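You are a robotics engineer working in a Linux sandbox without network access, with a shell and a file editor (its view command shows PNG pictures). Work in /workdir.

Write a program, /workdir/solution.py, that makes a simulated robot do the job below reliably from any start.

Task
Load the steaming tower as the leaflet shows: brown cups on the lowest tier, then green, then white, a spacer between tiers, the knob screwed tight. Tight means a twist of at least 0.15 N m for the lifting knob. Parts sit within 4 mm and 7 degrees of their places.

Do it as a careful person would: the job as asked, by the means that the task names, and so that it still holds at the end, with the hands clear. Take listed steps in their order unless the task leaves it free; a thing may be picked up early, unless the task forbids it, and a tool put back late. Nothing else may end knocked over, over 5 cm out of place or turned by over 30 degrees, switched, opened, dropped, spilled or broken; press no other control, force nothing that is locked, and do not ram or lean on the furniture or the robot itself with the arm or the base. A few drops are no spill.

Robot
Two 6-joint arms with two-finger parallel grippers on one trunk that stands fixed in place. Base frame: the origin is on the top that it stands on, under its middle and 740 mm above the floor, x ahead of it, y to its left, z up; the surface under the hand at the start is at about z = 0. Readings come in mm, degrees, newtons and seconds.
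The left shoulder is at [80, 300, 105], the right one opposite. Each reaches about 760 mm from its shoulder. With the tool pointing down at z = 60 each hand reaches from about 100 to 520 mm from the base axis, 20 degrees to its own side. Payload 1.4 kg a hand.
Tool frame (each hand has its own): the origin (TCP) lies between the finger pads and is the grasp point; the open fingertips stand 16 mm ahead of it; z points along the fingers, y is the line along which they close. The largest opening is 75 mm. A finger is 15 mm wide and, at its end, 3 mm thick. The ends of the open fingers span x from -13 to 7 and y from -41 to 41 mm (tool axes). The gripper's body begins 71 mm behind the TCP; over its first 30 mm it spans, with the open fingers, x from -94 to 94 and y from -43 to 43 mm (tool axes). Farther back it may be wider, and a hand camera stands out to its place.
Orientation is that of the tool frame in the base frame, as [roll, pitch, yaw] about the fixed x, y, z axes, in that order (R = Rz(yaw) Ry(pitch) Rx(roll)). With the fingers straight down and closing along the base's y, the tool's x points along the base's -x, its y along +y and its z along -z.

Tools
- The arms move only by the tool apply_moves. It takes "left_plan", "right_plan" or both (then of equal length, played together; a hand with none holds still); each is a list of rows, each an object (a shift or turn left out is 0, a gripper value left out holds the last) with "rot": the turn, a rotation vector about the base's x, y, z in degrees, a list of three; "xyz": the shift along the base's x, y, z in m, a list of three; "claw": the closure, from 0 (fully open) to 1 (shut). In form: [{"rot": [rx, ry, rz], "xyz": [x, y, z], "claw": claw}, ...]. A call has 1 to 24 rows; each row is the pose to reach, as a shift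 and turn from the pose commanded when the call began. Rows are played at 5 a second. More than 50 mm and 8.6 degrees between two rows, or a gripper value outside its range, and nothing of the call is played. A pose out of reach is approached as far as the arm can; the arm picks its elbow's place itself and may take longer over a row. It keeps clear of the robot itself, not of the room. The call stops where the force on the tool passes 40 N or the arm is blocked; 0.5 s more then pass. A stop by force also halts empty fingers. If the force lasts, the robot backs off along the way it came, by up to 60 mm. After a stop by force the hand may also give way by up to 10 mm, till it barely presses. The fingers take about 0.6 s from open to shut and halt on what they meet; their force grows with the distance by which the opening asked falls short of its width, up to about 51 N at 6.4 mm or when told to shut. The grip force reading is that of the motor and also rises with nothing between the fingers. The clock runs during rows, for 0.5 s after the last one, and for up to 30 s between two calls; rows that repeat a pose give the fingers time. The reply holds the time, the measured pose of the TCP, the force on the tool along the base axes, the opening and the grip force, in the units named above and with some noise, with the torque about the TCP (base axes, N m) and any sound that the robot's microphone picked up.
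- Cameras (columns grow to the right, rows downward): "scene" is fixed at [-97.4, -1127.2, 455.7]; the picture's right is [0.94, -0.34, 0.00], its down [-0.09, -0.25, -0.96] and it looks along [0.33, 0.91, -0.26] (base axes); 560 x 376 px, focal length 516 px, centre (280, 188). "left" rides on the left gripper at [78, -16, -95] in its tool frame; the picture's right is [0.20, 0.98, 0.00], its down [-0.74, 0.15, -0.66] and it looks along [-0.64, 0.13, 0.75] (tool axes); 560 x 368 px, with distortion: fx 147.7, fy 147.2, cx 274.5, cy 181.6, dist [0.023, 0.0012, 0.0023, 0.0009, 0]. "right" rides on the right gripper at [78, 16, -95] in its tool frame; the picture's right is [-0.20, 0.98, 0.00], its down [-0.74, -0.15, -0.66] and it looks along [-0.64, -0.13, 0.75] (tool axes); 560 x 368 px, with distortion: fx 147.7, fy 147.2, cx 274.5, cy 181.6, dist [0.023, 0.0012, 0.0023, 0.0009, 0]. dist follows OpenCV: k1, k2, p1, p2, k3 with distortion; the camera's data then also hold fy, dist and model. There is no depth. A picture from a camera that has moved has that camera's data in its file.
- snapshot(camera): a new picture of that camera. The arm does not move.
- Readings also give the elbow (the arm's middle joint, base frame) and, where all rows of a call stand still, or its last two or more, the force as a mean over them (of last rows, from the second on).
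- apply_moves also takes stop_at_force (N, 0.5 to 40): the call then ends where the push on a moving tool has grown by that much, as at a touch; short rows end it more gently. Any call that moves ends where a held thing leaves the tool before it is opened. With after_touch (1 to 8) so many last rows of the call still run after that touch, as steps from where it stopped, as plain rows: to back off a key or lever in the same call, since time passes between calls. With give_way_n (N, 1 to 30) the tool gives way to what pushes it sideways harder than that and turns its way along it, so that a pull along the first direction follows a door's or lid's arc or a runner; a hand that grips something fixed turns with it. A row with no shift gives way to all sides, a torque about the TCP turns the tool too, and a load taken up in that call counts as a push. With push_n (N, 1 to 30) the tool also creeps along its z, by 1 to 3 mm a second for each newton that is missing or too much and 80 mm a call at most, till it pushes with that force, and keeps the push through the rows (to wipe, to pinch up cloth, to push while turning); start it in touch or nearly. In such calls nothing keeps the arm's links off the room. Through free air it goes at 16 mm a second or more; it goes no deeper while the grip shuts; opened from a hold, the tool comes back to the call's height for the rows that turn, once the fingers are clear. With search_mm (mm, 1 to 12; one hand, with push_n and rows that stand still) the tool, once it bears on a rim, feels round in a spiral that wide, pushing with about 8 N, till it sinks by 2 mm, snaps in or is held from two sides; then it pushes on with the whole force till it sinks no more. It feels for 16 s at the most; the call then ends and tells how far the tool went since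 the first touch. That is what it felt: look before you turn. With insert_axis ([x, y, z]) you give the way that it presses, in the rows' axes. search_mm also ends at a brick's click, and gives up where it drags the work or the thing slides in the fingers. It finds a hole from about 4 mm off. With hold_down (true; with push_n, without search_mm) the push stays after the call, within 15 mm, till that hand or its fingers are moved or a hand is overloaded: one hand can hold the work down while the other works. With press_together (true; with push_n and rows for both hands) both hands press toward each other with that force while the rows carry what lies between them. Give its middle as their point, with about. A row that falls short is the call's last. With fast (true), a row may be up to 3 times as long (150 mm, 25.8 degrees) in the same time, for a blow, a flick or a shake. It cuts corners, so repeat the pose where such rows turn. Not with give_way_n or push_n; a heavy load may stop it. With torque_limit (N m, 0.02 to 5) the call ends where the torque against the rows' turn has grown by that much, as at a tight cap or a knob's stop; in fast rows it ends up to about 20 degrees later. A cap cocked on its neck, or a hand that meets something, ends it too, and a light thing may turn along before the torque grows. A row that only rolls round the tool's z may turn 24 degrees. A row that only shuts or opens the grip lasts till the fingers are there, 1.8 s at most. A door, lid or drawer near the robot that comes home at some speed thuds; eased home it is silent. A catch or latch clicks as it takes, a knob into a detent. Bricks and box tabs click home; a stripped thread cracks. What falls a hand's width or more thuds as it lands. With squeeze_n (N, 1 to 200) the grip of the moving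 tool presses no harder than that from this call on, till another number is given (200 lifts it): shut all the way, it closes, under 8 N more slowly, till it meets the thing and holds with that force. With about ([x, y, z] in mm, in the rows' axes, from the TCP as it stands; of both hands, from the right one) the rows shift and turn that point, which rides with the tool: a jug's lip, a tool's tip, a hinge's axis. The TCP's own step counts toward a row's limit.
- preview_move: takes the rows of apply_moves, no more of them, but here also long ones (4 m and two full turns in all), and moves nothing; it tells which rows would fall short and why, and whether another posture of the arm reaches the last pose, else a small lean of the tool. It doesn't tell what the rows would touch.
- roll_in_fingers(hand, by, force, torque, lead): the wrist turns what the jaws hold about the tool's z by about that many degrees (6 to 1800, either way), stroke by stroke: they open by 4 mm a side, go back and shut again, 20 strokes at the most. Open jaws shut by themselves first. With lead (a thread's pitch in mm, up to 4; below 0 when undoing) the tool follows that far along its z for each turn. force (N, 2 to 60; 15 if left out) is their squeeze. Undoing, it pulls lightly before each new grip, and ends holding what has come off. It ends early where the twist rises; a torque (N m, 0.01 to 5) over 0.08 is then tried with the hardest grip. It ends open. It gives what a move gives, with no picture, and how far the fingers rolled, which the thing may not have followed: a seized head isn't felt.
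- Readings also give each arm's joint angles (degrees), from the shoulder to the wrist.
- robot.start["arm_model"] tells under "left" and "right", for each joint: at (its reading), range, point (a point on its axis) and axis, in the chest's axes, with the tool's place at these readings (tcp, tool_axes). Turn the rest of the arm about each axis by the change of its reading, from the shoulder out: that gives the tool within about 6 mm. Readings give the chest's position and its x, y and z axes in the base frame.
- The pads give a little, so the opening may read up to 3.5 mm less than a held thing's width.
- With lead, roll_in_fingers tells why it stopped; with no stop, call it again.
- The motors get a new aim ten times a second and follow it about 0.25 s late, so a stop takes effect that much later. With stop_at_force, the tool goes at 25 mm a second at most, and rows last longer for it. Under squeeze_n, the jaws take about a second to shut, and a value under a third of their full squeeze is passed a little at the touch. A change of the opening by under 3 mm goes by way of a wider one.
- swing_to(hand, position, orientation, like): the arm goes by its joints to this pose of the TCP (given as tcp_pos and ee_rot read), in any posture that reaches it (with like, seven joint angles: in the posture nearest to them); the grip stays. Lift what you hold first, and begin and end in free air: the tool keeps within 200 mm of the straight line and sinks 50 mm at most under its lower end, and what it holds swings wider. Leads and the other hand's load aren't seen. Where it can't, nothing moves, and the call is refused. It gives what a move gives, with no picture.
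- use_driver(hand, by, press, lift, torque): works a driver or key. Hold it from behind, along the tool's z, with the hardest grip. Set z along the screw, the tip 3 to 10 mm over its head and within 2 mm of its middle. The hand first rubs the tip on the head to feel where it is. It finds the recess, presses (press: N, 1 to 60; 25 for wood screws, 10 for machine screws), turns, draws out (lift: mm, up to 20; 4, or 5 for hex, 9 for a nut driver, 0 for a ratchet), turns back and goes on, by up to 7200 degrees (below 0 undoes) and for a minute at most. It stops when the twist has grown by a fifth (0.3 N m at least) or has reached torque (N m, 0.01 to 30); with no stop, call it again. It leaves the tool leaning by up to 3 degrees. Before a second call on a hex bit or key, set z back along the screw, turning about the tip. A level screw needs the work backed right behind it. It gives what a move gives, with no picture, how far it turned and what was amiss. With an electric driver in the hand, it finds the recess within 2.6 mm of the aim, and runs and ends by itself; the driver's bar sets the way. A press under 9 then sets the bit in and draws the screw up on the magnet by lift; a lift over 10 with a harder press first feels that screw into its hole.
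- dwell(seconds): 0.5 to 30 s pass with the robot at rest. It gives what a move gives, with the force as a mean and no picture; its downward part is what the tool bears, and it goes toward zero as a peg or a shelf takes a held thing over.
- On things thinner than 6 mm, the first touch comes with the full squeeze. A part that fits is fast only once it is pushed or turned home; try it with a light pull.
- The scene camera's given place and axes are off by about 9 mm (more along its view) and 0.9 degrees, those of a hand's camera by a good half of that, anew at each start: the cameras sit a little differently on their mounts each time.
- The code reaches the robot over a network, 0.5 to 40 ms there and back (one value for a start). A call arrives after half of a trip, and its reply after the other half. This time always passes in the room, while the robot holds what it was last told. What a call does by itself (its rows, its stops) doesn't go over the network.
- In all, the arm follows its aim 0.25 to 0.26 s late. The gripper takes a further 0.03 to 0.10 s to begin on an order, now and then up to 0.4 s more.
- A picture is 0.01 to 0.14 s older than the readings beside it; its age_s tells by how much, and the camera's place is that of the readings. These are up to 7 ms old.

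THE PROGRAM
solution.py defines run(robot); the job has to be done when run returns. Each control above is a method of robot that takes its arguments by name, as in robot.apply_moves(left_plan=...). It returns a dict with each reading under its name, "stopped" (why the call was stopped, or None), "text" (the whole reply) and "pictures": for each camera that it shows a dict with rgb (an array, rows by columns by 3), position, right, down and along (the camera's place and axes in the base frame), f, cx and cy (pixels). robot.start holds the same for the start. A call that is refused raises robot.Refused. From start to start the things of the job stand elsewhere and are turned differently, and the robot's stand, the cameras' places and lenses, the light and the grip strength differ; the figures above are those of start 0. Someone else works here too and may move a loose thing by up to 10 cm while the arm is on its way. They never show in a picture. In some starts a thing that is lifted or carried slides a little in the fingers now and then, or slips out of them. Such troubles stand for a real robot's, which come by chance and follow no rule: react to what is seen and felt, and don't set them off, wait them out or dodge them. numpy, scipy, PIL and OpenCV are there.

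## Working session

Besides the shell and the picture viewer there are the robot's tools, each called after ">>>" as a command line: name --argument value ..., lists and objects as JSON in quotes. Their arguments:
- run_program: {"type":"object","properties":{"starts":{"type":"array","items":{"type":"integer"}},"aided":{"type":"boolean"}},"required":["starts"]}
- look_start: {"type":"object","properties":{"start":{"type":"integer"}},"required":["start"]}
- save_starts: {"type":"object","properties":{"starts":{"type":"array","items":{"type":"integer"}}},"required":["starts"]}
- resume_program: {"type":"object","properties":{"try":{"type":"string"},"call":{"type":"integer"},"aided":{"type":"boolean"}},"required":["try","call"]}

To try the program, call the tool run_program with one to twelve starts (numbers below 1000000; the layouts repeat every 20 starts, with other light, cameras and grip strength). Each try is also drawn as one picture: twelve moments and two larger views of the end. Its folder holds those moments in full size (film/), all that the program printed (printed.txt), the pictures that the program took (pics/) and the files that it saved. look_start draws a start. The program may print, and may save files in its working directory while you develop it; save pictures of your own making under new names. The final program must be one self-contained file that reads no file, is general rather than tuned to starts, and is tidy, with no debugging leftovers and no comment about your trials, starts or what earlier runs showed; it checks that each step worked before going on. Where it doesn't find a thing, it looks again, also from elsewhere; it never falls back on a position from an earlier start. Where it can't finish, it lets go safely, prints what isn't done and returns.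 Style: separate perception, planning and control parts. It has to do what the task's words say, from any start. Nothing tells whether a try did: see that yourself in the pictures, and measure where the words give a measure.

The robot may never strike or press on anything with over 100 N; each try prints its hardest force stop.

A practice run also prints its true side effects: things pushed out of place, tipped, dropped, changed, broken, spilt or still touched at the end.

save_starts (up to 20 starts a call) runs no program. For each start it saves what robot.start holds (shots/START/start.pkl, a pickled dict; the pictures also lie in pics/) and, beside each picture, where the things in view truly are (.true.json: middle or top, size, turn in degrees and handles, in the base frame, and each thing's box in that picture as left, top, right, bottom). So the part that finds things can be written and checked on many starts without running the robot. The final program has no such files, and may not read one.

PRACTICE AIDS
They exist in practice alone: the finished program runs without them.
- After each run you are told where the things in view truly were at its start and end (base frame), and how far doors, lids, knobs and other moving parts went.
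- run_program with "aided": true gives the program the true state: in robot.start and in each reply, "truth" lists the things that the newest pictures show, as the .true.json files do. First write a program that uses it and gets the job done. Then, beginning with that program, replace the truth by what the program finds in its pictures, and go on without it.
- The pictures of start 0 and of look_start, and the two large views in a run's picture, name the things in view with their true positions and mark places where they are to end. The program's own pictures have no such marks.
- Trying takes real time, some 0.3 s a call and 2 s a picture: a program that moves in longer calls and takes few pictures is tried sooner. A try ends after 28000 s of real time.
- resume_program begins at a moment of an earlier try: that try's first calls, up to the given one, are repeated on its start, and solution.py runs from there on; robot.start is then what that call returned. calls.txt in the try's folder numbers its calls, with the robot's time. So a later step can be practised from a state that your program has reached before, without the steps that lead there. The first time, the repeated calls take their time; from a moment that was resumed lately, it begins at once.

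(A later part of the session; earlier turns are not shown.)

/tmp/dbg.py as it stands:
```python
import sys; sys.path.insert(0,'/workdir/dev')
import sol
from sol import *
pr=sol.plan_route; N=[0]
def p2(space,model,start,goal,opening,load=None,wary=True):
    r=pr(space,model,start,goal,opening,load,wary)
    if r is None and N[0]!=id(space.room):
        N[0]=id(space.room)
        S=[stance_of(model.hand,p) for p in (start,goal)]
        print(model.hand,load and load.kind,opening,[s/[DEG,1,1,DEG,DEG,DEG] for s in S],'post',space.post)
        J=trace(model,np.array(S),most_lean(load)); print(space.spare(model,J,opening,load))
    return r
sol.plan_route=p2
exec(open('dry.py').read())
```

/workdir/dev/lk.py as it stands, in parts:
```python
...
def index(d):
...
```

```bash
cd /workdir; cat src/50_control.py
```

```text
# ======================================================================================
# Control
# ======================================================================================

MISS_WEIGHTS = np.array([1, 1, 0.4, 0.5 / DEG, 0.5 / DEG, 0.6 / DEG])


class Hitch(Exception):
    """A step did not work out; it can be tried again after a new look."""


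class Arm:
    """Moves one arm along joint paths, leading each joint by what friction and load hold it back."""

    STIFFNESS = np.repeat([80.0, 10.0], 3)      # N m per radian of lead
    FRICTION = np.repeat([0.54, 0.09], 3)       # N m, without load
    JERK = np.array([0.06, 0.09, 0.12, 0.1, 0.1, 0.1]) * DEG
    FULL_OPENING, ROWS, ROW_SHIFT, ROW_TURN = 75.0, 24, 48.0, 8.4 * DEG

    def __init__(self, robot, hand):
        self.robot, self.hand = robot, hand
        self.read(robot.start)
        self.aim = self.joints.copy()
        self.bias, self.drag = np.zeros(6), np.zeros(6)
        self.model = ArmModel(hand, self.joints)
        self.load = None        # the held part, with its pose in the tool frame

    def read(self, reply):
        pose = shift(*reply[f"{self.hand}_tcp_pos"])
        pose[:3, :3] = Rotation.from_euler("xyz", reply[f"{self.hand}_ee_rot"], degrees=True).as_matrix()
        self.joints = backward(self.hand, pose)
        self.opening = reply[f"{self.hand}_width"]
        self.reply = reply

    @property
    def tool(self):
        return self.model.tool(self.joints, self.joints - self.aim)

    def holding_at(self, pose):
        """The tool pose that has the held part at a pose."""
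        return pose @ inverse(self.load.pose)

    def swing(self, aim):
        """Goes to joint angles through free air, which also makes the commanded pose known."""
        pose = forward(self.hand, aim)
        angles = Rotation.from_matrix(pose[:3, :3]).as_euler("xyz", degrees=True)
        self.read(self.robot.swing_to(hand=self.hand, position=pose[:3, 3].tolist(), orientation=angles.tolist()))
        self.aim = np.array(self.joints if self.reply["stopped"] else aim)

    def play(self, aims, opening=None, **options):
        start, poses = forward(self.hand, self.aim), forward(self.hand, np.array(aims))
        spins = Rotation.from_matrix(poses[:, :3, :3] @ start[:3, :3].T).as_rotvec(degrees=True)
        rows = [{"xyz": ((pose - start)[:3, 3] / 1000).tolist(), "rot": spin.tolist()}
                for pose, spin in zip(poses, spins)]
        if opening is not None:
            for row, width in zip(rows, np.broadcast_to(opening, len(rows))):
                row["claw"] = float(np.clip(1 - width / self.FULL_OPENING, 0, 1))
        self.read(self.robot.apply_moves(**{f"{self.hand}_plan": rows}, **options))
        way_back, self.aim = [*aims[::-1], self.aim], np.array(aims[-1])
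        stopped = self.reply["stopped"]
        if stopped or "out of reach" in self.reply["text"]:
            self.retake(way_back)
        if stopped:
            raise Hitch(stopped)

    def retake(self, way_back=()):
        """Makes the commanded pose known again after the robot has changed it."""
        for aim in (self.joints + self.band(self.joints)[0], *way_back):
            with contextlib.suppress(self.robot.Refused):
                if norm((chain(aim) - chain(self.joints))[:3, 3]) < 50:
                    return self.swing(aim)
        self.aim = self.joints.copy()

    def band(self, joints):
        """Middle and half width of the leads at which the joints stay at rest."""
        heights = chain(joints[..., None, :] + 1e-3 * np.eye(7, 6, -1))[..., 2, 3]
        burden = (WEIGHT[self.load.kind] if self.load else 0) * (heights[..., :1] - heights[..., 1:])
        friction = self.FRICTION + 0.14 * abs(gravity_torques(joints) + burden)
        return self.bias - burden / self.STIFFNESS, self.drag + friction / self.STIFFNESS

    def leads(self, joints):
        """How far the command must be ahead of each step of a path; idle joints are eased off."""
        middle, half = self.band(self.joints)
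        ways = [np.clip((self.aim - self.joints - middle) / half, -0.35, 0.35)]
        for step in np.diff(joints, axis=0, prepend=[self.joints]):
            ways.append(np.clip(ways[-1] + step / (0.04 * DEG), -1, 1))
        middle, half = self.band(joints)
        return middle + np.array(ways[1:]) * half, ways[-1]

    def follow(self, path, pace=1.0, free=True, **options):
        """Moves along a joint path, easing in and out, and comes to rest.

        What a move through free air leaves undone corrects the later leads."""
        path = np.vstack([self.joints, path])
        if np.isnan(path).any():
            raise Hitch("a pose is out of reach")
        along = np.r_[0, np.cumsum(self.strides(forward(self.hand, path)) + 1e-9)]
        for count in range(int(1.3 * along[-1] / pace) + 1, self.ROWS - 1):
            speed = np.minimum(np.minimum(np.arange(count) + 1, np.arange(count)[::-1] + 0.4), 3)
            stops = along[-1] * np.cumsum(speed) / speed.sum()
            joints = np.array([np.interp(stops, along, angles) for angles in path.T]).T
            leads, ways = self.leads(joints)
            aims = np.clip(joints + leads, JOINT_LOW, JOINT_HIGH)
            if self.strides(forward(self.hand, np.vstack([self.aim, aims]))).max() < 1:
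                self.play([*aims, aims[-1], aims[-1]], **options)
                undone = np.clip(joints[-1] - self.joints, -DEG, DEG) * (free & (abs(ways) == 1))
                self.bias = np.clip(self.bias + 0.2 * undone, -0.6 * DEG, 0.6 * DEG)
                self.drag = np.clip(self.drag + 0.1 * undone * ways, -0.25 * DEG, 0.6 * DEG)
                return
        middle = np.array([np.interp(along[-1] / 2, along, angles) for angles in path.T])
        self.follow([*path[1:][along[1:] < along[-1] / 2], middle], pace, free, **options)
        self.follow(path[along > along[-1] / 2], pace, free, **options)

    def strides(self, poses):
        """The steps between poses, in rows of the greatest length."""
        steps = gap(poses[:-1], poses[1:])
        return np.maximum(norm(steps[:, :3]) / self.ROW_SHIFT, norm(steps[:, 3:]) / self.ROW_TURN)

    def miss(self, pose, tool=None):
        """The shift of the held part's foot (or the TCP) and the turn by which the tool is off a pose."""
        tool = self.tool if tool is None else tool
        point = self.load.pose @ [0, 0, -FACE[self.load.kind], 1] if self.load else np.eye(4)[3]
        spin = Rotation.from_matrix((tool @ inverse(pose))[..., :3, :3]).as_rotvec()
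        return np.concatenate([((tool - pose) @ point)[..., :3], spin], axis=-1)

    def posture(self, pose, lean):
        """Joint angles for a tool pose. Joints move in jerks, so as few as possible are stirred."""
        joints = reach(self.model, pose[None], lean)[0]
        if np.isnan(joints).any():
            raise Hitch("a pose is out of reach")
        misses = self.miss(pose, self.model.tool(joints + 1e-4 * np.eye(7, 6, -1))) * MISS_WEIGHTS
        effect, rest = (misses[1:] - misses[0]).T / 1e-4, np.r_[misses[0, :3], 0, 0, 0]
        here, options = self.joints + self.model.play(self.joints - self.aim), []
        for stirred in map(np.array, itertools.product((False, True), repeat=6)):
            step = np.where(stirred, 0, here - joints)
            step[stirred] = np.linalg.lstsq(effect[:, stirred], -rest - effect @ step, rcond=None)[0]
            cost = ((rest + effect @ step) ** 2).sum() + ((effect * self.JERK * stirred) ** 2).sum()
            goal = joints + step - self.model.play(np.sign(here - joints - step))
            options.append((cost, np.where(stirred, goal, self.joints)))
        return min(options, key=lambda option: option[0])[1]

    def glide(self, pose, pace=0.25, lean=3 * DEG, free=True):
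        """Moves straight to a tool pose; gives the miss."""
        step = gap(self.tool, pose)
        shares = np.linspace(0, 1, int(norm(step[:3]) / 12) + 2)[1:]
        path = reach(self.model, np.array([self.tool @ twist(share * step) for share in shares]), 40 * DEG)
        self.follow([*path[:-1], self.posture(pose, lean)], pace, free)
        return self.miss(pose)

    def settle(self, pose, within, tries=4, lean=3 * DEG):
        """Glides to a pose and corrects until the miss is small."""
        for _ in range(tries):
            if norm((self.miss(pose) * MISS_WEIGHTS)[[0, 1, 2, 5]]) > within:
                self.glide(pose, lean=lean)
        return self.miss(pose)

    def nod(self, by, free=True):
        """Raises or lowers the tool by the shoulder alone, which keeps all other joints exactly in place."""
        self.follow([nodded(self.joints, by)], 0.2, free)

    def feel_down(self):
        """Presses down lightly and feels round until the held part sinks."""
        self.read(self.robot.apply_moves(**{f"{self.hand}_plan": [{}] * 2}, push_n=6, search_mm=4,
                                         insert_axis=[0, 0, -1]))
        self.retake()

    def wind(self, tools, twists):
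        """Turns the tool through poses, a little at a time, adding the twist that each step takes to
        a list. Ends, and tells so, when that has grown to a tight screw's and stays there."""
        path = reach(self.model, tools, 3 * DEG)

        def is_tight(stretch):
            self.follow(stretch, free=False)
            twists.append((self.reply[f"{self.hand}_torque"][2] + (self.STIFFNESS * (self.aim - self.joints))[5]) / 2)
            grown = np.array(twists[-3:]) - np.median(twists)
            return grown[-1] > 1.5 * TIGHT or grown.min() > TIGHT

        return any(is_tight(path[k:k + 3]) and is_tight(path[k + 3:k + 4]) for k in range(1, len(path) - 3, 3))

    def rise(self, by):
        self.glide(raised(self.tool, by), pace=0.3, lean=most_lean(self.load))

    def open(self, opening):
        """Opens the jaws gently, or sets their width."""
        self.load = None
        if abs(opening - self.opening) > 3:
            self.play([self.aim] * 2, opening)

    def close(self, squeeze):
        self.play([self.aim] * 3, 0.0, squeeze_n=squeeze)

    def shoot(self):
        picture = self.robot.snapshot(camera=self.hand)["pictures"][self.hand]
        return Shot(self.hand, picture["rgb"], self.joints, self.joints - self.aim, self.opening)
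```

```bash
cd /workdir; cat src/60_job.py
```

```text
# ======================================================================================
# The job
# ======================================================================================

LEAFLET = ([CUPS[0]] * 4 + ["spacer", "tier"] + [CUPS[1]] * 4 + ["spacer", "tier"] + [CUPS[2]] * 4 + ["knob"])

# Looks over the table: bearing (toward the other arm), distance and roll of the hand.
SURVEY = ((-60, 260, -75), (-25, 260, -75), (10, 260, -75), (45, 260, -75), (60, 370, 0), (30, 370, 0),
          (0, 370, 0), (-30, 370, 0), (-10, 280, 75), (25, 280, 75), (60, 280, 75), (40, 215, 0), (-5, 215, 0))
PARK = (-50, 215, 0)
SURVEY_HEIGHT = 185.0


def lookout(hand, bearing, distance, roll):
    return pose_of(hand, [bearing * DEG * SIDE[hand], distance, SURVEY_HEIGHT, roll * DEG * SIDE[hand], 0, 0])


class Job:
    def __init__(self, robot):
        self.arms = {hand: Arm(robot, hand) for hand in SIDE}
        self.models = {hand: arm.model for hand, arm in self.arms.items()}
        self.lenses = {hand: Lens(robot.start["pictures"][hand]) for hand in SIDE}
        self.tables = {}
        self.world = World()
        self.active = None

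    # ---- Looking

    def view(self, shot):
        model = self.models[shot.hand]
        view = View(shot.rgb, self.lenses[shot.hand], self.tables[shot.hand], model.camera(shot.joints, shot.lag))
        view.hide(model.tool(shot.joints, shot.lag), hand_pieces(shot.hand, shot.opening)[:-2])
        return view

    def look(self, arm):
        return self.view(arm.shoot())

    def survey(self):
        """Looks over the table with both hands, calibrates the arms and maps the parts and the room."""
        shots = []
        for hand, arm in self.arms.items():
            arm.swing(reach(arm.model, raised(arm.tool, SURVEY_HEIGHT - arm.tool[2, 3])[None], 40 * DEG)[0])
        for hand, arm in self.arms.items():
            for stance in (*SURVEY, PARK):
                arm.follow(reach(arm.model, lookout(hand, *stance)[None], 40 * DEG))
                shots.append(arm.shoot())
            self.tables[hand] = np.median([table_colour(shot.rgb) for shot in shots if shot.hand == hand], axis=0)
        for first_pass in (True, False):
            for shot in shots:
                shot.sightings = find_landmarks(self.view(shot))
            calibrate(self.models, shots)
            for hand in self.arms if first_pass else ():
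                fit_mount(self.models[hand], self.lenses[hand], [shot for shot in shots if shot.hand == hand])
        views = [self.view(shot) for shot in shots]
        for view in views:
            self.world.update(view)
        self.world.tower = Tower(self.world.loose("base")[0].pose)
        for view in views:
            self.world.room.carve(view, self.world.parts())
        self.world.room.finish()

    def search(self, kind):
        """Looks over the table again until every part of a kind that is still wanted has been seen."""
        seen = set()
        for arm in sorted(self.arms.values(), key=lambda arm: arm is not self.active):
            for stance in SURVEY:
                self.travel(arm, lookout(arm.hand, *stance))
                seen.update(self.world.update(self.look(arm)))
                if sum(part in seen and part.votes > 1 for part in self.world.loose(kind)) == self.world.missing(kind):
                    return

    def check_load(self, arm):
        """Measures how the held part lies in the fingers. Gives the view, with that part masked."""
        view, load = self.look(arm), arm.load
        if arm.opening < GRIPS[load.kind].width - 9:
            arm.load = None
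            raise Hitch(f"the {load.kind} has left the fingers")
        load.pose = inverse(arm.tool) @ refit(view, load.kind, arm.tool @ load.pose, SLIDING)
        view.hide(arm.tool @ load.pose, load.corners(), windows=load.windows())
        return view

    def find_tower(self, arm, view):
        """Finds the tower in a view, or else from other places nearby."""
        tower, tried = self.world.tower, [arm.tool]
        while not tower.track(view):
            if len(tried) > 4:
                raise Hitch("the tower is not in view")
            tried.append(plan_viewpoint(Space(self.world), arm.model, view, tower, tried, arm.opening, arm.load))
            self.travel(arm, tried[-1])
            view = self.check_load(arm) if arm.load else self.look(arm)

    # ---- Moving

    def travel(self, arm, goal, wary=True, short=0.0):
        """Takes the hand through free air, to a goal or some way short of it, after parking the other arm."""
        if self.active not in (None, arm):
            self.travel(self.active, lookout(self.active.hand, *PARK))
        self.active = arm
        route = plan_route(Space(self.world), arm.model, arm.tool, goal, arm.opening, arm.load, wary)
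        if route is None:
            raise Hitch("no clear way was found")
        far = np.flatnonzero(norm(arm.model.tool(route)[:, :2, 3] - goal[:2, 3]) >= short)
        arm.follow(route[:far.max(initial=0) + 1], 0.8 if arm.load else 1.0)

    def overlook(self, arm, pose):
        """The lowest pose over a given one that is safe even if the tower has been moved."""
        poses = np.array([raised(pose, by) for by in range(0, 150, 10)])
        joints = reach(arm.model, poses, most_lean(arm.load))
        valid = np.isfinite(joints).all(1)
        if not valid.any():
            raise Hitch("a pose is out of reach")
        return poses[valid][Space(self.world).crowding(arm.model, joints[valid], arm.load).argmin()]

    # ---- Picking up

    def confirm(self, arm, part):
        """Looks at a part again; it and the tower must be where the plan had them."""
        before = np.array([part.pose[:3, 3], self.world.tower.pose[:3, 3]])
        if part not in self.world.update(self.look(arm)):
            self.world.doubt(part)
            raise Hitch(f"the {part.kind} is not where it was")
        if norm(before - [part.pose[:3, 3], self.world.tower.pose[:3, 3]]).max() > 8:
            raise Hitch(f"the {part.kind} or the tower has moved")

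    def check_room(self, arm, pose, without=()):
        spare = Space(self.world, without).spare(arm.model, reach(arm.model, pose[None], 8 * DEG), arm.opening, arm.load)
        if spare[0] < -3:
            raise Hitch("something is in the way")

    def pick(self, arm, part, hold):
        grip, yaw = GRIPS[part.kind], yaw_of(part.pose)

        def grasp():
            return part.pose @ turn(Z, yaw + wrap(yaw_of(part.pose) - yaw, QUARTER) - yaw_of(part.pose)) @ inverse(hold)

        self.travel(arm, self.overlook(arm, raised(grasp(), HOVER)))
        arm.open(grip.opening)
        self.confirm(arm, part)
        if arm.tool[2, 3] > grasp()[2, 3] + HOVER + 15:
            self.travel(arm, raised(grasp(), HOVER), wary=False)
            self.confirm(arm, part)
        self.check_room(arm, grasp(), [part])
        arm.settle(raised(grasp(), 16), 2.0)
        arm.settle(grasp(), 1.0, tries=2)
        part.pose = refit(self.look(arm), part.kind, part.pose, LEVEL)
        arm.settle(grasp(), 1.5, tries=2)
        arm.close(grip.squeeze)
        if abs(arm.opening - grip.width + 1) > 4.5:
            raise Hitch(f"the fingers missed the {part.kind}")
        self.world.forget(part)
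        arm.load = Part(part.kind, inverse(arm.tool) @ refit(self.look(arm), part.kind, grasp() @ hold, LEVEL))
        arm.load.pose[1, 3] = 0
        arm.rise(HOVER + 5)
        self.check_load(arm)

    # ---- Putting down

    def set_down(self, arm, spots):
        """Stands the held part on one of some places on the table."""
        load = arm.load
        choice = plan_setting(Space(self.world), arm.model, load, spots, TABLE_RISE)
        if choice is None:
            raise Hitch("no free place is in reach")
        spot = spots[choice[0]] @ turn(Z, choice[1])
        self.travel(arm, self.overlook(arm, arm.holding_at(raised(spot, HOVER))))
        self.world.update(self.check_load(arm))
        self.check_room(arm, arm.holding_at(raised(spot, 8)))
        self.travel(arm, arm.holding_at(raised(spot, HOVER)), wary=False)
        arm.settle(arm.holding_at(raised(spot, 6)), 2.0)
        arm.glide(arm.holding_at(raised(spot, -1)), free=False)
        self.world.candidates.append(Part(load.kind, spot, votes=3))
        arm.open(GRIPS[load.kind].width + 12)
        arm.rise(HOVER)
        self.world.update(self.look(arm))

    def over(self, arm, seat, height):
        """The tool pose that has the held part at a height over a seat."""
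        return arm.holding_at(raised(self.world.tower.pose @ seat, height))

    def bring(self, arm, seats):
        """Carries the held part to just over a seat. Gives that seat, turned as the part will be."""
        tower, load = self.world.tower, arm.load
        for _ in range(4):
            planned = tower.pose
            choice = plan_setting(Space(self.world), arm.model, load, [planned @ seat for seat in seats],
                                  tower_rise(load.kind, seats[0], load.pose))
            if choice is None:
                raise Hitch("the seat is out of reach with this grasp")
            seat = seats[choice[0]] @ turn(Z, choice[1])
            entry = entry_height(load.kind, seat)
            self.travel(arm, self.over(arm, seat, entry + 8), wary=False, short=RADIUS[load.kind] + 65)
            if not tower.track(self.check_load(arm)):
                self.travel(arm, self.overlook(arm, self.over(arm, seat, entry + 8)))
                self.find_tower(arm, self.check_load(arm))
            if norm(((tower.pose - planned) @ seat)[:3, 3]) < 8:
                self.travel(arm, self.over(arm, seat, entry + 8), wary=False)
                tower.track(self.check_load(arm), widely=False)
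                return seat
        raise Hitch("the tower keeps moving")

    def thread(self, arm, seat):
        """Lowers the held part until the post, or the stud, is felt to have entered it."""
        contact, entry = contact_height(arm.load.kind, seat), entry_height(arm.load.kind, seat)
        sink = 3.5 if arm.load.kind == "knob" else 6.0
        for _ in range(4):
            goal = self.over(arm, seat, contact)
            hover = nodded(reach(arm.model, goal[None], 5 * DEG)[0], entry - contact)
            if np.isnan(hover).any():
                break
            arm.settle(arm.model.tool(hover), 1.0, lean=5 * DEG)
            arm.nod(-sink - 5 - arm.miss(goal)[2], free=False)
            if arm.miss(goal)[2] > -sink:
                arm.nod(-8, free=False)
            if arm.miss(goal)[2] > -sink:
                arm.feel_down()
            self.check_load(arm)
            miss = arm.miss(self.over(arm, seat, contact))
            if miss[2] < -sink and norm(miss[:2]) < 7:
                return
            arm.rise(entry - contact - miss[2])
            self.world.tower.track(self.check_load(arm))
        raise Hitch(f"the {arm.load.kind} does not go on")

    def lower(self, arm, seat):
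        """Takes the held part down to its seat, or as near as the hand can go."""
        kind = arm.load.kind
        lowest = release_height(kind, seat, arm.load.pose)
        if kind in CUPS:
            arm.settle(self.over(arm, seat, 8), 1.0)
        for _ in range(3):
            arm.glide(self.over(arm, seat, lowest), free=False)
            self.check_load(arm)
            miss = arm.miss(self.over(arm, seat, lowest))
            if max(norm(miss[:2]), miss[2]) < (3 if kind in CUPS else 8):
                return
        raise Hitch(f"the {kind} does not reach its seat")

    def place(self, arm, seats):
        kind, seat = arm.load.kind, self.bring(arm, seats)
        if kind not in CUPS:
            self.thread(arm, seat)
        if kind == "knob":
            return self.screw(arm, seat)
        self.lower(arm, seat)
        away = self.over(arm, seat, entry_height(kind, seat) - 10 * (kind not in CUPS))
        self.world.tower.stack.append(Part(kind, seat))
        arm.open(GRIPS[kind].width + 12)
        arm.glide(away, pace=0.4, lean=15 * DEG)
        self.world.update(self.look(arm))

    def screw(self, arm, seat):
        """Turns the knob, stroke by stroke, until it is tight."""
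        tower, grip, hold = self.world.tower, GRIPS["knob"], arm.load.pose
        space, twists = Space(self.world), [0.15]
        for stroke in range(60):
            knob = raised(tower.pose @ seat, max(THREAD_LENGTH - PITCH * len(twists) / 24, 2))
            if stroke == 1:
                hold = plan_twisting_grasp(space, arm.model, knob)
            tools = plan_stroke(space, arm.model, knob, hold)
            here = norm(gap(arm.tool, tools)[:, 3:]).argmin()
            if stroke:
                arm.follow(reach(arm.model, tools[here::-1], 3 * DEG))
                arm.settle(tools[0], 1.2)
                arm.close(grip.squeeze)
                if abs(arm.opening - grip.width) > 3:
                    raise Hitch("the knob is not on the stud")
            tight = arm.wind(raised(tools[0 if stroke else here:], -5), twists)
            arm.open(grip.opening)
            tower.track(self.look(arm))
            if tight:
                tower.stack.append(Part("knob", seat))
                arm.rise(25)
                tower.track(self.look(arm))
                return
        raise Hitch("the knob does not get tight")

    # ---- The whole job

    def recover(self, arm, move):
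        """Gets the hand free after a hitch, putting back what it holds."""
        if arm.load and arm.opening < GRIPS[arm.load.kind].width - 9:
            arm.load = None
        if not arm.load:
            arm.open(GRIPS[move.part.kind].opening)
        near_tower = norm((arm.tool - self.world.tower.pose)[:2, 3]) < 100
        arm.rise(max((170 if near_tower else 80) - arm.tool[2, 3], 0))
        if arm.load:
            self.set_down(arm, [move.part.pose])
        self.world.update(self.look(arm))

    def add(self, kind):
        """Puts one more part of a kind on the tower; tells whether that worked."""
        missing, failed = self.world.missing(kind), []
        for _ in range(6):
            move = Planner(self.world, self.models, kind, failed).choose()
            if not np.isfinite(move.cost):
                self.search(kind)
                continue
            arm = self.arms[move.hand]
            try:
                self.pick(arm, move.part, move.hold)
                if move.seat is None:
                    self.set_down(arm, [move.spot])
                else:
                    self.place(arm, sorted(self.world.tower.seats(kind), key=lambda seat: abs(seat - move.seat).sum()))
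            except Hitch as hitch:
                print(f"{kind}: {hitch}")
                failed.append(copy.deepcopy(move))
                self.recover(arm, move)
            if self.world.missing(kind) < missing:
                return True
        return False


def run(robot):
    job = Job(robot)
    job.survey()
    for kind in LEAFLET:
        if not job.add(kind):
            print("Not done:", kind)
            break
    job.travel(job.active, lookout(job.active.hand, *PARK))
```

```bash
cd /workdir/dev; cat devsol.py; echo ------; cat wrap.py; echo ------; cat ex2.py; echo -----; cat lk.py; echo ----; cat t15.py; echo ---; cat ed.py; cat build.py
```

```text
import sys, traceback; sys.path.insert(0,'/workdir/dev')
import wrap, sol
def run(robot):
    try: sol.run(wrap.install(robot))
    except Exception as e:
        wrap.LOG.write(traceback.format_exc()); wrap.LOG.flush(); raise SystemExit('crash: %r'%e)
------
"""Dev only: logs calls, pictures and the program's state."""
import pickle,time,copy,functools,traceback,numpy as np,cv2,sol
from sol import *
np.set_printoptions(precision=1,suppress=True,linewidth=220)
class Proxy:
    def __init__(s,r): s.r=r; s.start=r.start; s.Refused=r.Refused; s.n=0; s.f=open('calls.pkl','wb'); s.truth=r.start.get('truth'); s.t=0; pickle.dump(('start',{},dict(r.start)),s.f)
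    def __getattr__(s,name):
        def call(**kw):
            r=getattr(s.r,name)(**kw); s.n+=1; s.t=r.get('time_s',s.t)
            if name=='snapshot': s.truth=r.get('truth')
            pickle.dump((name,kw,dict(r)),s.f); s.f.flush()
            for l in r['text'].split('\n'):
                if r.get('stopped') and l.startswith('time'): say('STOPPED',r['stopped'],[(k,r[k]) for k in r if k.endswith(('torque','width'))])
                if 'sound' in l.lower() or 'heard' in l.lower(): say('SOUND',l)
            return r
        return call
P=None;LOG=None;JOB=None
def say(*a): print('[%d %.0f]'%(P.n,P.t),*a,file=LOG,flush=True)
def v6(T): return np.r_[T[:3,3],Rotation.from_matrix(T[:3,:3]).as_rotvec(degrees=True)]
def hook(o,name,after=None,before=None):
    f=getattr(o,name,None)
    if f is None: return
    def g(*a,**k):
        b=before(*a,**k) if before else None
        try: r=f(*a,**k)
        except Hitch as e:
            if not hasattr(e,'said'): say('HITCH in',name,e); e.said=1
            raise
        if after: after(r,b,*a,**k)
        return r
    setattr(o,name,g)
def freeze(job):
    j=copy.copy(job); j.arms={h:copy.copy(a) for h,a in job.arms.items()}
    for a in j.arms.values(): a.robot=None; a.reply={k:v for k,v in a.reply.items() if k!='pictures'}
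    j.active=job.active and j.arms[job.active.hand]; j.world=copy.copy(job.world); j.world.room=None; j.robot=None
    return j
def install(robot,log='log.txt'):
    global P,LOG
    P=robot if type(robot).__name__=='Replay' else Proxy(robot); LOG=open(log,'w'); looks=open('looks.pkl','wb')
    def looked(v,b,job,arm):
        tag=[f.name for f in traceback.extract_stack() if f.filename.endswith('sol.py')][2:]
        pickle.dump(dict(n=P.n,shot=arm.last_shot,tag='/'.join(tag),job=freeze(job),truth=P.truth),looks); looks.flush()
    hook(Arm,'shoot',lambda r,b,a:setattr(a,'last_shot',r)); hook(Job,'look',looked)
    def surveyed(r,b,job):
        room=copy.copy(job.world.room); room.cells=room.unknown=None; room.distance=room.distance.astype(np.float32); pickle.dump(room,open('room.pkl','wb')); say('tower',v6(job.world.tower.pose),{k:len(job.world.loose(k)) for k in World.COUNT})
    hook(Job,'survey',surveyed)
    hook(Planner,'choose',lambda m,b,p:say('PLAN',p.kind,m.hand,'cost %.0f'%m.cost,m.part and m.part.pose[:2,3],m.hold is not None and 'tilt %d'%round(np.arcsin(-m.hold[0,2])/DEG),'seat',None if m.seat is None else m.seat[:3,3],'spot',None if m.spot is None else m.spot[:2,3]))
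    hook(Arm,'glide',lambda r,b,a,pose,*x,**k:say('  glide z%.1f'%pose[2,3],'miss',r[:3],r[3:]/DEG,'F',np.array(a.reply.get(a.hand+'_mean force',0)),'w',a.opening))
    hook(Arm,'close',lambda r,b,a,*x:say('  closed',a.opening,a.reply[a.hand+'_grasp_force']))
    hook(Job,'check_load',lambda r,b,j,a:say('  hold',a.load.pose[:3,3],'d',(a.load.pose-b)[:3,3],v6(a.load.pose@inverse(b))[3:],'w',a.opening),lambda j,a:a.load.pose.copy())
    hook(Tower,'track',lambda r,b,t,*x,**k:say('  track',r,np.r_[(t.pose-b)[:2,3],wrap(yaw_of(t.pose)-yaw_of(b))/DEG]),lambda t,*x,**k:t.pose.copy())
    for n in ('travel','pick','bring','confirm','screw','set_down','thread','lower'): hook(Job,n)
    def tr(p,r=100): return [(x['name'][:6],*np.round(np.subtract(x['centre'],[p[0],p[1],0]),1).tolist(),x['yaw'],x.get('tilt')) for x in P.truth or [] if norm(np.subtract(x['centre'][:2],p[:2]))<r]
    def placed(r,b,j,a,*x):
        p=j.world.tower.pose@j.world.tower.stack[-1].pose; say('PLACED',j.world.tower.stack[-1].kind,tr(p[:3,3],20))
    hook(Job,'place',placed)
    hook(Job,'search',None,lambda j,k:say('SEARCH',k)); hook(Job,'recover',None,lambda *x:say('RECOVER'))
    F=lambda a:np.array(a.reply.get(a.hand+'_mean force',a.reply[a.hand+'_wrist_force']))
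    hook(Arm,'nod',lambda r,b,a,by,**k:say('  nod %.1f moved'%by,(a.tool-b)[:3,3],'F',F(a)),lambda a,*x,**k:a.tool)
    hook(Arm,'feel_down',lambda r,b,a:say('  FEEL moved',(a.tool-b)[:3,3]),lambda a,*x,**k:a.tool)
    hook(Arm,'wind',lambda r,b,a,t,*x:say('  wind',r,'of',5*len(t)-5,'did %.0f'%((yaw_of(b)-yaw_of(a.tool))/DEG%360),'z %.1f'%a.tool[2,3],'F',F(a),'T',a.reply[a.hand+'_torque'][2],'lag6 %.1f'%((a.aim-a.joints)[5]/DEG),(np.array(x[0][-15:])*100).astype(int),[t for t in tr(a.tool[:3,3],20) if t[0] in('tower ','liftin')]),lambda a,*x,**k:a.tool)
    return P
------
"""Practice experiment: drops parts and photographs how they lie."""
import traceback,os
from sol import *
import wrap as W
from wrap import say,v6
PRE={CUPS[0]:'bean',CUPS[1]:'pand',CUPS[2]:'shri','tier':'cup ','spacer':'tier','knob':'lift'}
def run(robot):
    robot=W.install(robot)
    try: go(robot)
    except Exception: W.LOG.write(traceback.format_exc()); W.LOG.flush()
def go(robot):
    seed=int(os.getcwd().split('start')[1]); R=np.random.default_rng(seed)
    job=Job(robot); job.survey(); w=job.world; tower=w.tower; extra=[]
    parts=World.parts; World.parts=lambda s:parts(s)+extra
    kinds=[*R.permutation(CUPS),'knob','spacer',*R.permutation(CUPS),'spacer',*R.permutation(CUPS),'knob']
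    for k,kind in enumerate(map(str,kinds)):
        try:
            w.candidates=[p for p in w.candidates if p.votes>1]
            move=Planner(w,job.models,kind).choose()
            if not np.isfinite(move.cost): continue
            arm=job.arms[move.hand]; job.pick(arm,move.part,move.hold)
            if seed%2 and k<3:
                job.bring(arm,tower.seats(kind)); arm.glide(shift(*(R.uniform(0,25)*(arm.tool-tower.pose)[:2,3]/50+R.normal(0,3,2)),R.uniform(5,30))@arm.tool)
            else: arm.rise(R.uniform(20,80))
            for t in (50,40,30,20,0):
                T=arm.tool@turn(Y,-t*DEG); J=reach(arm.model,T[None])
                if Space(w).spare(arm.model,J,arm.opening)[0]>5: arm.glide(T,pace=1); break
            job.look(arm); here=arm.tool[:3,3]
            before=[t['centre'] for t in W.P.truth if t['name'].startswith(PRE[kind]) and norm(t['centre']-here)>35]+[[*p.pose[:2,3],13] for p in w.parts() if p.kind==kind]
            arm.open(75); robot.dwell(seconds=3); w.update(job.look(arm))
            T=[t for t in W.P.truth if t['name'].startswith(PRE[kind]) and all(norm(np.subtract(t['centre'],b)[:2])>8 for b in before)]
            t=min(T,key=lambda t:norm(t['centre']-here),default=None); say('DROP',kind,here,t and (t['centre'],t['tilt']))
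            if not t: continue
            at=np.array(t['centre'],float)
            if t['tilt']<5 and at[2]<16: arm.rise(20); w.update(job.look(arm)); continue
            extra.append(Part(CUPS[0],upright(at,at[2]+28))); extra.append(Part(kind,upright(at,at[2]+10)))
            for roll in (-80,0,80):
                st=stance_of(arm.hand,shift(at[0],at[1],at[2]+75)@turn(Y,np.pi)); st[3]=roll*DEG
                try: job.travel(arm,job.overlook(arm,pose_of(arm.hand,st))); job.look(arm); say('SEEN',kind,at.tolist())
                except Hitch: pass
        except Hitch as h:
            try: job.recover(arm,move)
            except Hitch: arm.open(75)
    for arm in job.arms.values():
        for st in SURVEY[::2]:
            try: job.travel(arm,lookout(arm.hand,*st)); job.look(arm); say('FAR')
            except Hitch: pass
-----
import pickle,sys,numpy as np,cv2
from sol import *
from vis0 import mont
np.set_printoptions(precision=2,suppress=True,linewidth=220)
def looks(run):
    f=open(f'/workdir/runs/{run}/looks.pkl','rb'); out=[]
    while 1:
        try: out.append(pickle.load(f))
        except Exception as e: return out
def sheet(ims,cols,fn,scale=1):
    ims=[cv2.resize(i,None,fx=scale,fy=scale,interpolation=cv2.INTER_CUBIC) for i in ims]
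    while len(ims)%cols: ims.append(ims[0]*0)
    cv2.imwrite('/workdir/v/'+fn,np.vstack([np.hstack(ims[k:k+cols]) for k in range(0,len(ims),cols)])[...,::-1])
def lab(im,t):
    im=np.ascontiguousarray(im).copy(); cv2.putText(im,str(t),(4,14),0,0.45,(255,255,0)); return im
def zoom(v,T,size=70,n=280,gain=150,gamma=1.0):
    c=v.camera[:3,3]; z=(T-c)/norm(T-c); x=np.cross(z,[0,0,1]); x/=norm(x); y=np.cross(z,x)
    g=np.linspace(-size/2,size/2,n); rgb,seen=v.sample(np.eye(4),T+g[None,:,None]*x+g[:,None,None]*y,cv2.INTER_CUBIC)
    im=np.ascontiguousarray(np.clip(np.maximum(rgb,0)**gamma*gain,0,255).astype(np.uint8))
    def px(P):
        r=P-c; r=r/(r@z)[...,None]*norm(T-c); return (np.stack([r@x,r@y],-1)/size+.5)*(n-1)
    return im,px
def dots(im,P,c=(255,0,0)):
    for p in np.reshape(P,(-1,2)): cv2.circle(im,tuple((p*16).astype(int)),12,c,-1,cv2.LINE_AA,4)
def calls(run,upto=10**9):
    f=open(f'/workdir/runs/{run}/calls.pkl','rb'); out=[]
    while len(out)<=upto:
        try: out.append(pickle.load(f))
        except Exception as e: break
    return out
import glob,os
Tower.play=0.0
NAME={'bean':CUPS[0],'pand':CUPS[1],'shri':CUPS[2],'cup ':'tier','tier':'spacer','lift':'knob','towe':'base'}
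def index(d):
    if not os.path.exists(d+'/idx.pkl'):
        f=open(d+'/looks.pkl','rb'); out=[]
        while 1:
            o=f.tell()
            try: l=pickle.load(f)
            except Exception: break
            a=l['job'].arms[l['shot'].hand]; out.append(dict(o=o,n=l['n'],tag=l['tag'],load=a.load and a.load.kind,stack=len(l['job'].world.tower.stack)))
        pickle.dump(out,open(d+'/idx.pkl','wb'))
    return pickle.load(open(d+'/idx.pkl','rb'))
def each(batch,want=lambda i:True):
    for d in sorted(glob.glob('/workdir/runs/%s*'%batch)):
        f=open(d+'/looks.pkl','rb')
        for i in index(d):
            i['run']=int(d.split('start')[1])
            if want(i): f.seek(i['o']); l=pickle.load(f); l['run']=i['run']; l['dir']=d; yield l
def one(batch,run,n): return next(each(batch+'_start%d'%run,lambda i:i['n']==n))
def true(l,kind,near):
    T=[t for t in l['truth'] or [] if NAME.get(t['name'][:4])==kind]
    t=min(T,key=lambda t:norm(np.subtract(t['centre'],near)),default=None)
    return t if t and norm(np.subtract(t['centre'],near)[:2])<30 else None
if __name__=='__main__':
    L={l['n']:l for l in looks(sys.argv[1])}
    sheet([lab(L[int(n)]['shot'].rgb,n) for n in sys.argv[2:]],min(3,len(sys.argv)-2),'lk.png')
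----
from lk import *
import collections
R=collections.defaultdict(list); ims=[]
for l in each('014',lambda i:i['tag'].endswith(('add/place','place/screw')) and i['stack'] and (i['stack']==17 or 'screw' not in i['tag'])):
    j=l['job']; v=j.view(l['shot']); t=j.world.tower; ok=t.track(v); p=t.stack[-1]; seat=t.pose@p.pose; k=p.kind
    if k in CUPS: f=min([c for c in find_cups(v,seat,30) if c.kind==k],key=lambda c:norm(gap(seat,c.pose)[:2]),default=None)
    elif k=='tier': f=fit_disc(v,k,seat)
    else: f=fit_round(v,k,seat,(1,1,8,0,0,0),(4,3,2))
    g=gap(seat,f.pose) if f else np.full(6,99.)
    R[k].append([norm(g[:2]),g[2],norm(g[3:5])/DEG,f.share if f else 0,ok])
    if not f or norm(g[:3])>4 or (k in('spacer','knob') and len(R[k])<4): im,px=zoom(v,seat[:3,3],100,180); ims.append(lab(im,(l['run'],l['n'],bool(f))))
for k,r in R.items(): r=np.array(r); print(k,len(r),'miss',(r[:,0]>50).sum(),'untracked',(r[:,4]==0).sum(),*np.percentile(r[r[:,0]<50,:4],[0,5,50,95,100],0).T)
print(len(ims)); sheet(ims[:32],8,'lk.png')
---
def sub(f,*pairs):
    f='/workdir/src/'+f if not f.startswith('/') else f; s=open(f).read()
    for a,b in zip(pairs[::2],pairs[1::2]):
        assert s.count(a)==1,(s.count(a),a); s=s.replace(a,b)
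    open(f,'w').write(s)
def cut(f,a,b,new=''):
    f='/workdir/src/'+f if not f.startswith('/') else f; s=open(f).read(); i=s.index(a); j=s.index(b,i+1) if b else len(s)
    open(f,'w').write(s[:i]+new+s[j:])
import glob,sys
def text(): return ''.join(open(f).read() for f in sorted(glob.glob('/workdir/src/*.py'))).rstrip()+'\n'
if __name__=='__main__':
    open('/workdir/dev/sol.py','w').write(text())
    if len(sys.argv)>1: open('/workdir/solution.py','w').write(text())
```

```bash
cd /workdir/dev; cat dry.py; echo ----; cat dbg.py; echo ----; cat fl.py; echo ----; cat t14.py; ls /workdir/runs | tail -40; df -h /workdir | tail -1
```

```text
"""Dry run: planning + control code with a kinematic fake robot and stubbed perception."""
import sys,pickle,time,traceback,sol
from sol import *
np.set_printoptions(precision=1,suppress=True,linewidth=220)
class Fake:
    class Refused(Exception): pass
    def __init__(s):
        s.q={h:backward(h,lookout(h,*PARK)@turn(Y,-0.05)) for h in SIDE}; s.cmd={h:forward(h,s.q[h]) for h in SIDE}; s.w={h:75. for h in SIDE}; s.t=0; s.n=0; s.turned=0
        s.start=s.reply(); s.start['pictures']={h:dict(f=147.7,cx=274.5,cy=181.6) for h in SIDE}
    def reply(s,stop=None):
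        r=dict(stopped=stop,text='',time_s=s.t); s.n+=1
        for h in SIDE:
            T=forward(h,s.q[h]); r[h+'_tcp_pos']=T[:3,3]; r[h+'_ee_rot']=Rotation.from_matrix(T[:3,:3]).as_euler('xyz',degrees=True); r[h+'_width']=s.w[h]; r[h+'_torque']=[0,0,0.8*(s.turned>6.5*2*np.pi)]
        return r
    def swing_to(s,hand,position,orientation):
        T=shift(*position); T[:3,:3]=Rotation.from_euler('xyz',orientation,degrees=True).as_matrix(); s.go(hand,T); s.t+=1; return s.reply()
    def go(s,h,T):
        s.cmd[h]=T; aim=backward(h,T); a=s.job.arms[h]; m,half=a.band(aim); m=m-a.bias; half=half-a.drag; s.q[h]=np.clip(s.q[h],aim-m-half,aim-m+half)
    def apply_moves(s,left_plan=None,right_plan=None,**o):
        h='left' if left_plan else 'right'; rows=left_plan or right_plan; T0=s.cmd[h]; assert len(rows)<=24
        for r in rows:
            T=T0.copy(); T[:3,3]+=np.array(r.get('xyz',[0,0,0]))*1000; T[:3,:3]=Rotation.from_rotvec(r.get('rot',[0,0,0]),degrees=True).as_matrix()@T0[:3,:3]
            g=gap(s.cmd[h],T); assert norm(g[:3])<50 and norm(g[3:])<8.6*DEG; s.go(h,T); s.t+=.2
            if 'claw' in r: s.w[h]=75*(1-r['claw']) or GRIPS[s.kind].width-.5
            if s.kind=='knob' and s.w[h]<30: s.turned+=norm(g[3:])
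        s.t+=.5; return s.reply()
class V:
    def __getattr__(s,n): return lambda *a,**k:None
Job.look=lambda s,a:V(); World.update=lambda s,v:list(s.candidates); Tower.track=lambda *a,**k:20
sol.refit=lambda v,k,p,*a:p
Tower.play=0.0
sol.measure_hold=lambda v,l,t,*a:l.pose
W=pickle.load(open(sys.argv[3] if len(sys.argv)>3 else 't9.pkl','rb'))
for name,(w,M) in list(W.items())[int(sys.argv[1]):int(sys.argv[2])]:
    R=Fake(); t0=time.time()
    def survey(job):
        R.job=job; job.world=w; job.models=M
        for h in SIDE: job.arms[h].model=M[h]
    add=getattr(Job,'add0',Job.add); Job.add0=add; Job.survey=survey
    def add2(job,kind): R.kind=kind; R.t0=R.t; return add(job,kind)
    Job.add=add2
    try: run(R)
    except Exception: traceback.print_exc(limit=-4)
    print(name,len(w.tower.stack),'sim %.0f knob %.0f calls %d cpu %.0f'%(R.t,R.t-R.t0,R.n,time.time()-t0),flush=True)
----
import sys,sol,traceback,pickle
from sol import *
pr=sol.plan_route; n=0
def pr2(*a,**k):
    global n
    r=pr(*a,**k)
    if r is None:
        print([f.name for f in traceback.extract_stack()][-5:], a[1].hand); s=stance_of(a[1].hand,a[2]); g=stance_of(a[1].hand,a[3]); U=[DEG,1,1,DEG,DEG,DEG]; print(s/U,g/U,a[4],a[5] and a[5].kind)
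        J=reach(a[1],np.array([a[2],a[3]]),most_lean(a[5])); print(J/DEG,a[0].spare(a[1],J,a[4],a[5]))
        pickle.dump(a,open('/tmp/route%s_%d.pkl'%(sys.argv[1],n),'wb')); n+=1
    return r
sol.plan_route=pr2
exec(open('dry.py').read())
----
"""Index of the fallen-part pictures."""
from lk import *
import re,ast
def cases(batch='015'):
    out=[]
    for d in sorted(glob.glob('/workdir/runs/%s*'%batch)):
        for line in open(d+'/log.txt'):
            n=int(line[1:].split()[0]) if line[0]=='[' else 0
            if 'DROP' in line and '(' in line:
                at,tilt=ast.literal_eval(line[line.index('('):]); out.append(dict(run=int(d.split('start')[1]),kind=line.split('DROP ')[1].split(' [')[0],at=np.array(at),tilt=tilt,first=n,looks=[]))
            if 'SEEN' in line: out[-1]['looks'].append(n)
    return [c for c in out if c['looks']]
if __name__=='__main__':
    C=cases(); ims=[]
    for k,c in enumerate(sorted(C,key=lambda c:(c['kind'],c['tilt']))):
        l=one('015',c['run'],c['looks'][len(c['looks'])//2]); t=true(l,c['kind'],c['at']); at=np.array(t['centre']) if t else c['at']
        im,_=zoom(l['job'].view(l['shot']),at,90,150); ims.append(lab(im,'%d %s m%d'%(k,t and t['tilt'],norm(at-c['at']))))
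    sheet(ims,10,'lk.png'); print(len(C))
----
from fl import *
import time
C=sorted(cases(),key=lambda c:(c['kind'],c['tilt'])); ims=[]
for k,c in enumerate(C):
    V=[]; room=None; P=[]; t0=time.time()
    for n in [c['first']]+c['looks']:
        l=one('015',c['run'],n); j=l['job']; w=j.world; w.room=room=room or pickle.load(open(l['dir']+'/room.pkl','rb')); v=j.view(l['shot']); w.update(v)
        w.candidates=[p for p in w.candidates if p.votes>1]
        V.append(w.masked(v,c['kind'])); F=find_fallen(V[-1],c['kind'],w); P.append([int(norm(middle_of(c['kind'],p)-c['at'])) for p in F])
    t1=time.time(); pose,s=fit_fallen(V[1:],c['kind'],c['at']+[6,-6,3],w.tower); 
    print(k,c['kind'][:5],c['tilt'],'fit %.0f'%(lean_of(pose)/DEG),'s %.2f'%s,(middle_of(c['kind'],pose)-c['at']).round(1),P)
    im,px=zoom(V[len(V)//2],c['at'],90,150); dots(im,px(carry(pose,shell(c['kind'])[:24]))); dots(im,px(carry(pose,shell(c['kind'])[-24:])),(0,0,255)); ims.append(lab(im,k))
sheet(ims,10,'lk.png')
009_start43
010_start43
010_start44
010_start45
011_start44
011_start45
011_start65
012_start44
012_start45
012_start65
013_start100
013_start101
013_start102
013_start103
013_start104
013_start105
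013_start106
013_start107
013_start108
013_start109
013_start110
013_start111
014_start112
014_start113
014_start114
014_start115
014_start116
014_start117
014_start118
014_start119
014_start120
014_start123
014_start124
014_start128
015_start130
015_start131
015_start132
015_start133
015_start134
015_start135
/dev/vda        252G   14G   69G  17% /
```

```bash
cd /workdir/dev; python - <<'E'
from lk import *
import collections
print(collections.Counter(i['tag'] for i in index('/workdir/runs/014_start114')))
E
sed -i "s/i\['tag'\].endswith(('add\/place','place\/screw'))/i['tag'].endswith(('place','screw'))/" t15.py; time python t15.py
```

```text
Counter({'pick': 38, 'place/bring/check_load': 36, 'pick/confirm': 24, 'pick/check_load': 19, 'place/screw': 17, 'place/lower/check_load': 16, 'place': 16, 'place/thread/check_load': 5, 'recover/set_down/check_load': 1, 'recover/set_down': 1, 'recover': 1, 'set_down/check_load': 1, 'set_down': 1})
brown cup 48 miss 1 untracked 0 [0.14 0.32 0.82 1.53 1.8 ] [-0.76 -0.11  0.42  1.64  2.22] [0.49 0.6  0.98 1.34 1.43] [0.69 1.   1.   1.   1.  ]
spacer 22 miss 0 untracked 0 [0.26 0.27 0.95 2.57 2.75] [-2.18 -0.98  0.69  5.15  6.27] [0. 0. 0. 0. 0.] [0.54 0.58 0.67 0.73 0.75]
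tier 22 miss 0 untracked 0 [0.01 0.01 0.06 0.28 0.32] [-0.26  0.11  0.55  1.07  1.08] [0.07 0.09 0.29 2.05 2.51] [0.45 0.45 0.78 1.   1.  ]
green cup 44 miss 0 untracked 0 [0.07 0.17 0.66 1.67 2.16] [-2.5  -2.1  -0.2   0.57  1.51] [0.09 0.37 1.33 3.62 5.18] [0.85 0.9  0.96 1.   1.  ]
white cup 36 miss 0 untracked 0 [0.15 0.34 1.05 2.09 2.78] [-3.03 -2.49  0.1   2.    2.9 ] [0.48 0.54 1.88 6.51 7.67] [1. 1. 1. 1. 1.]
knob 8 miss 0 untracked 0 [0.62 0.64 1.04 1.44 1.5 ] [0.96 1.07 1.88 2.34 2.37] [0. 0. 0. 0. 0.] [0.83 0.83 0.94 1.   1.  ]
12
real	0m7.720s
user	0m5.893s
sys	0m0.316s
```

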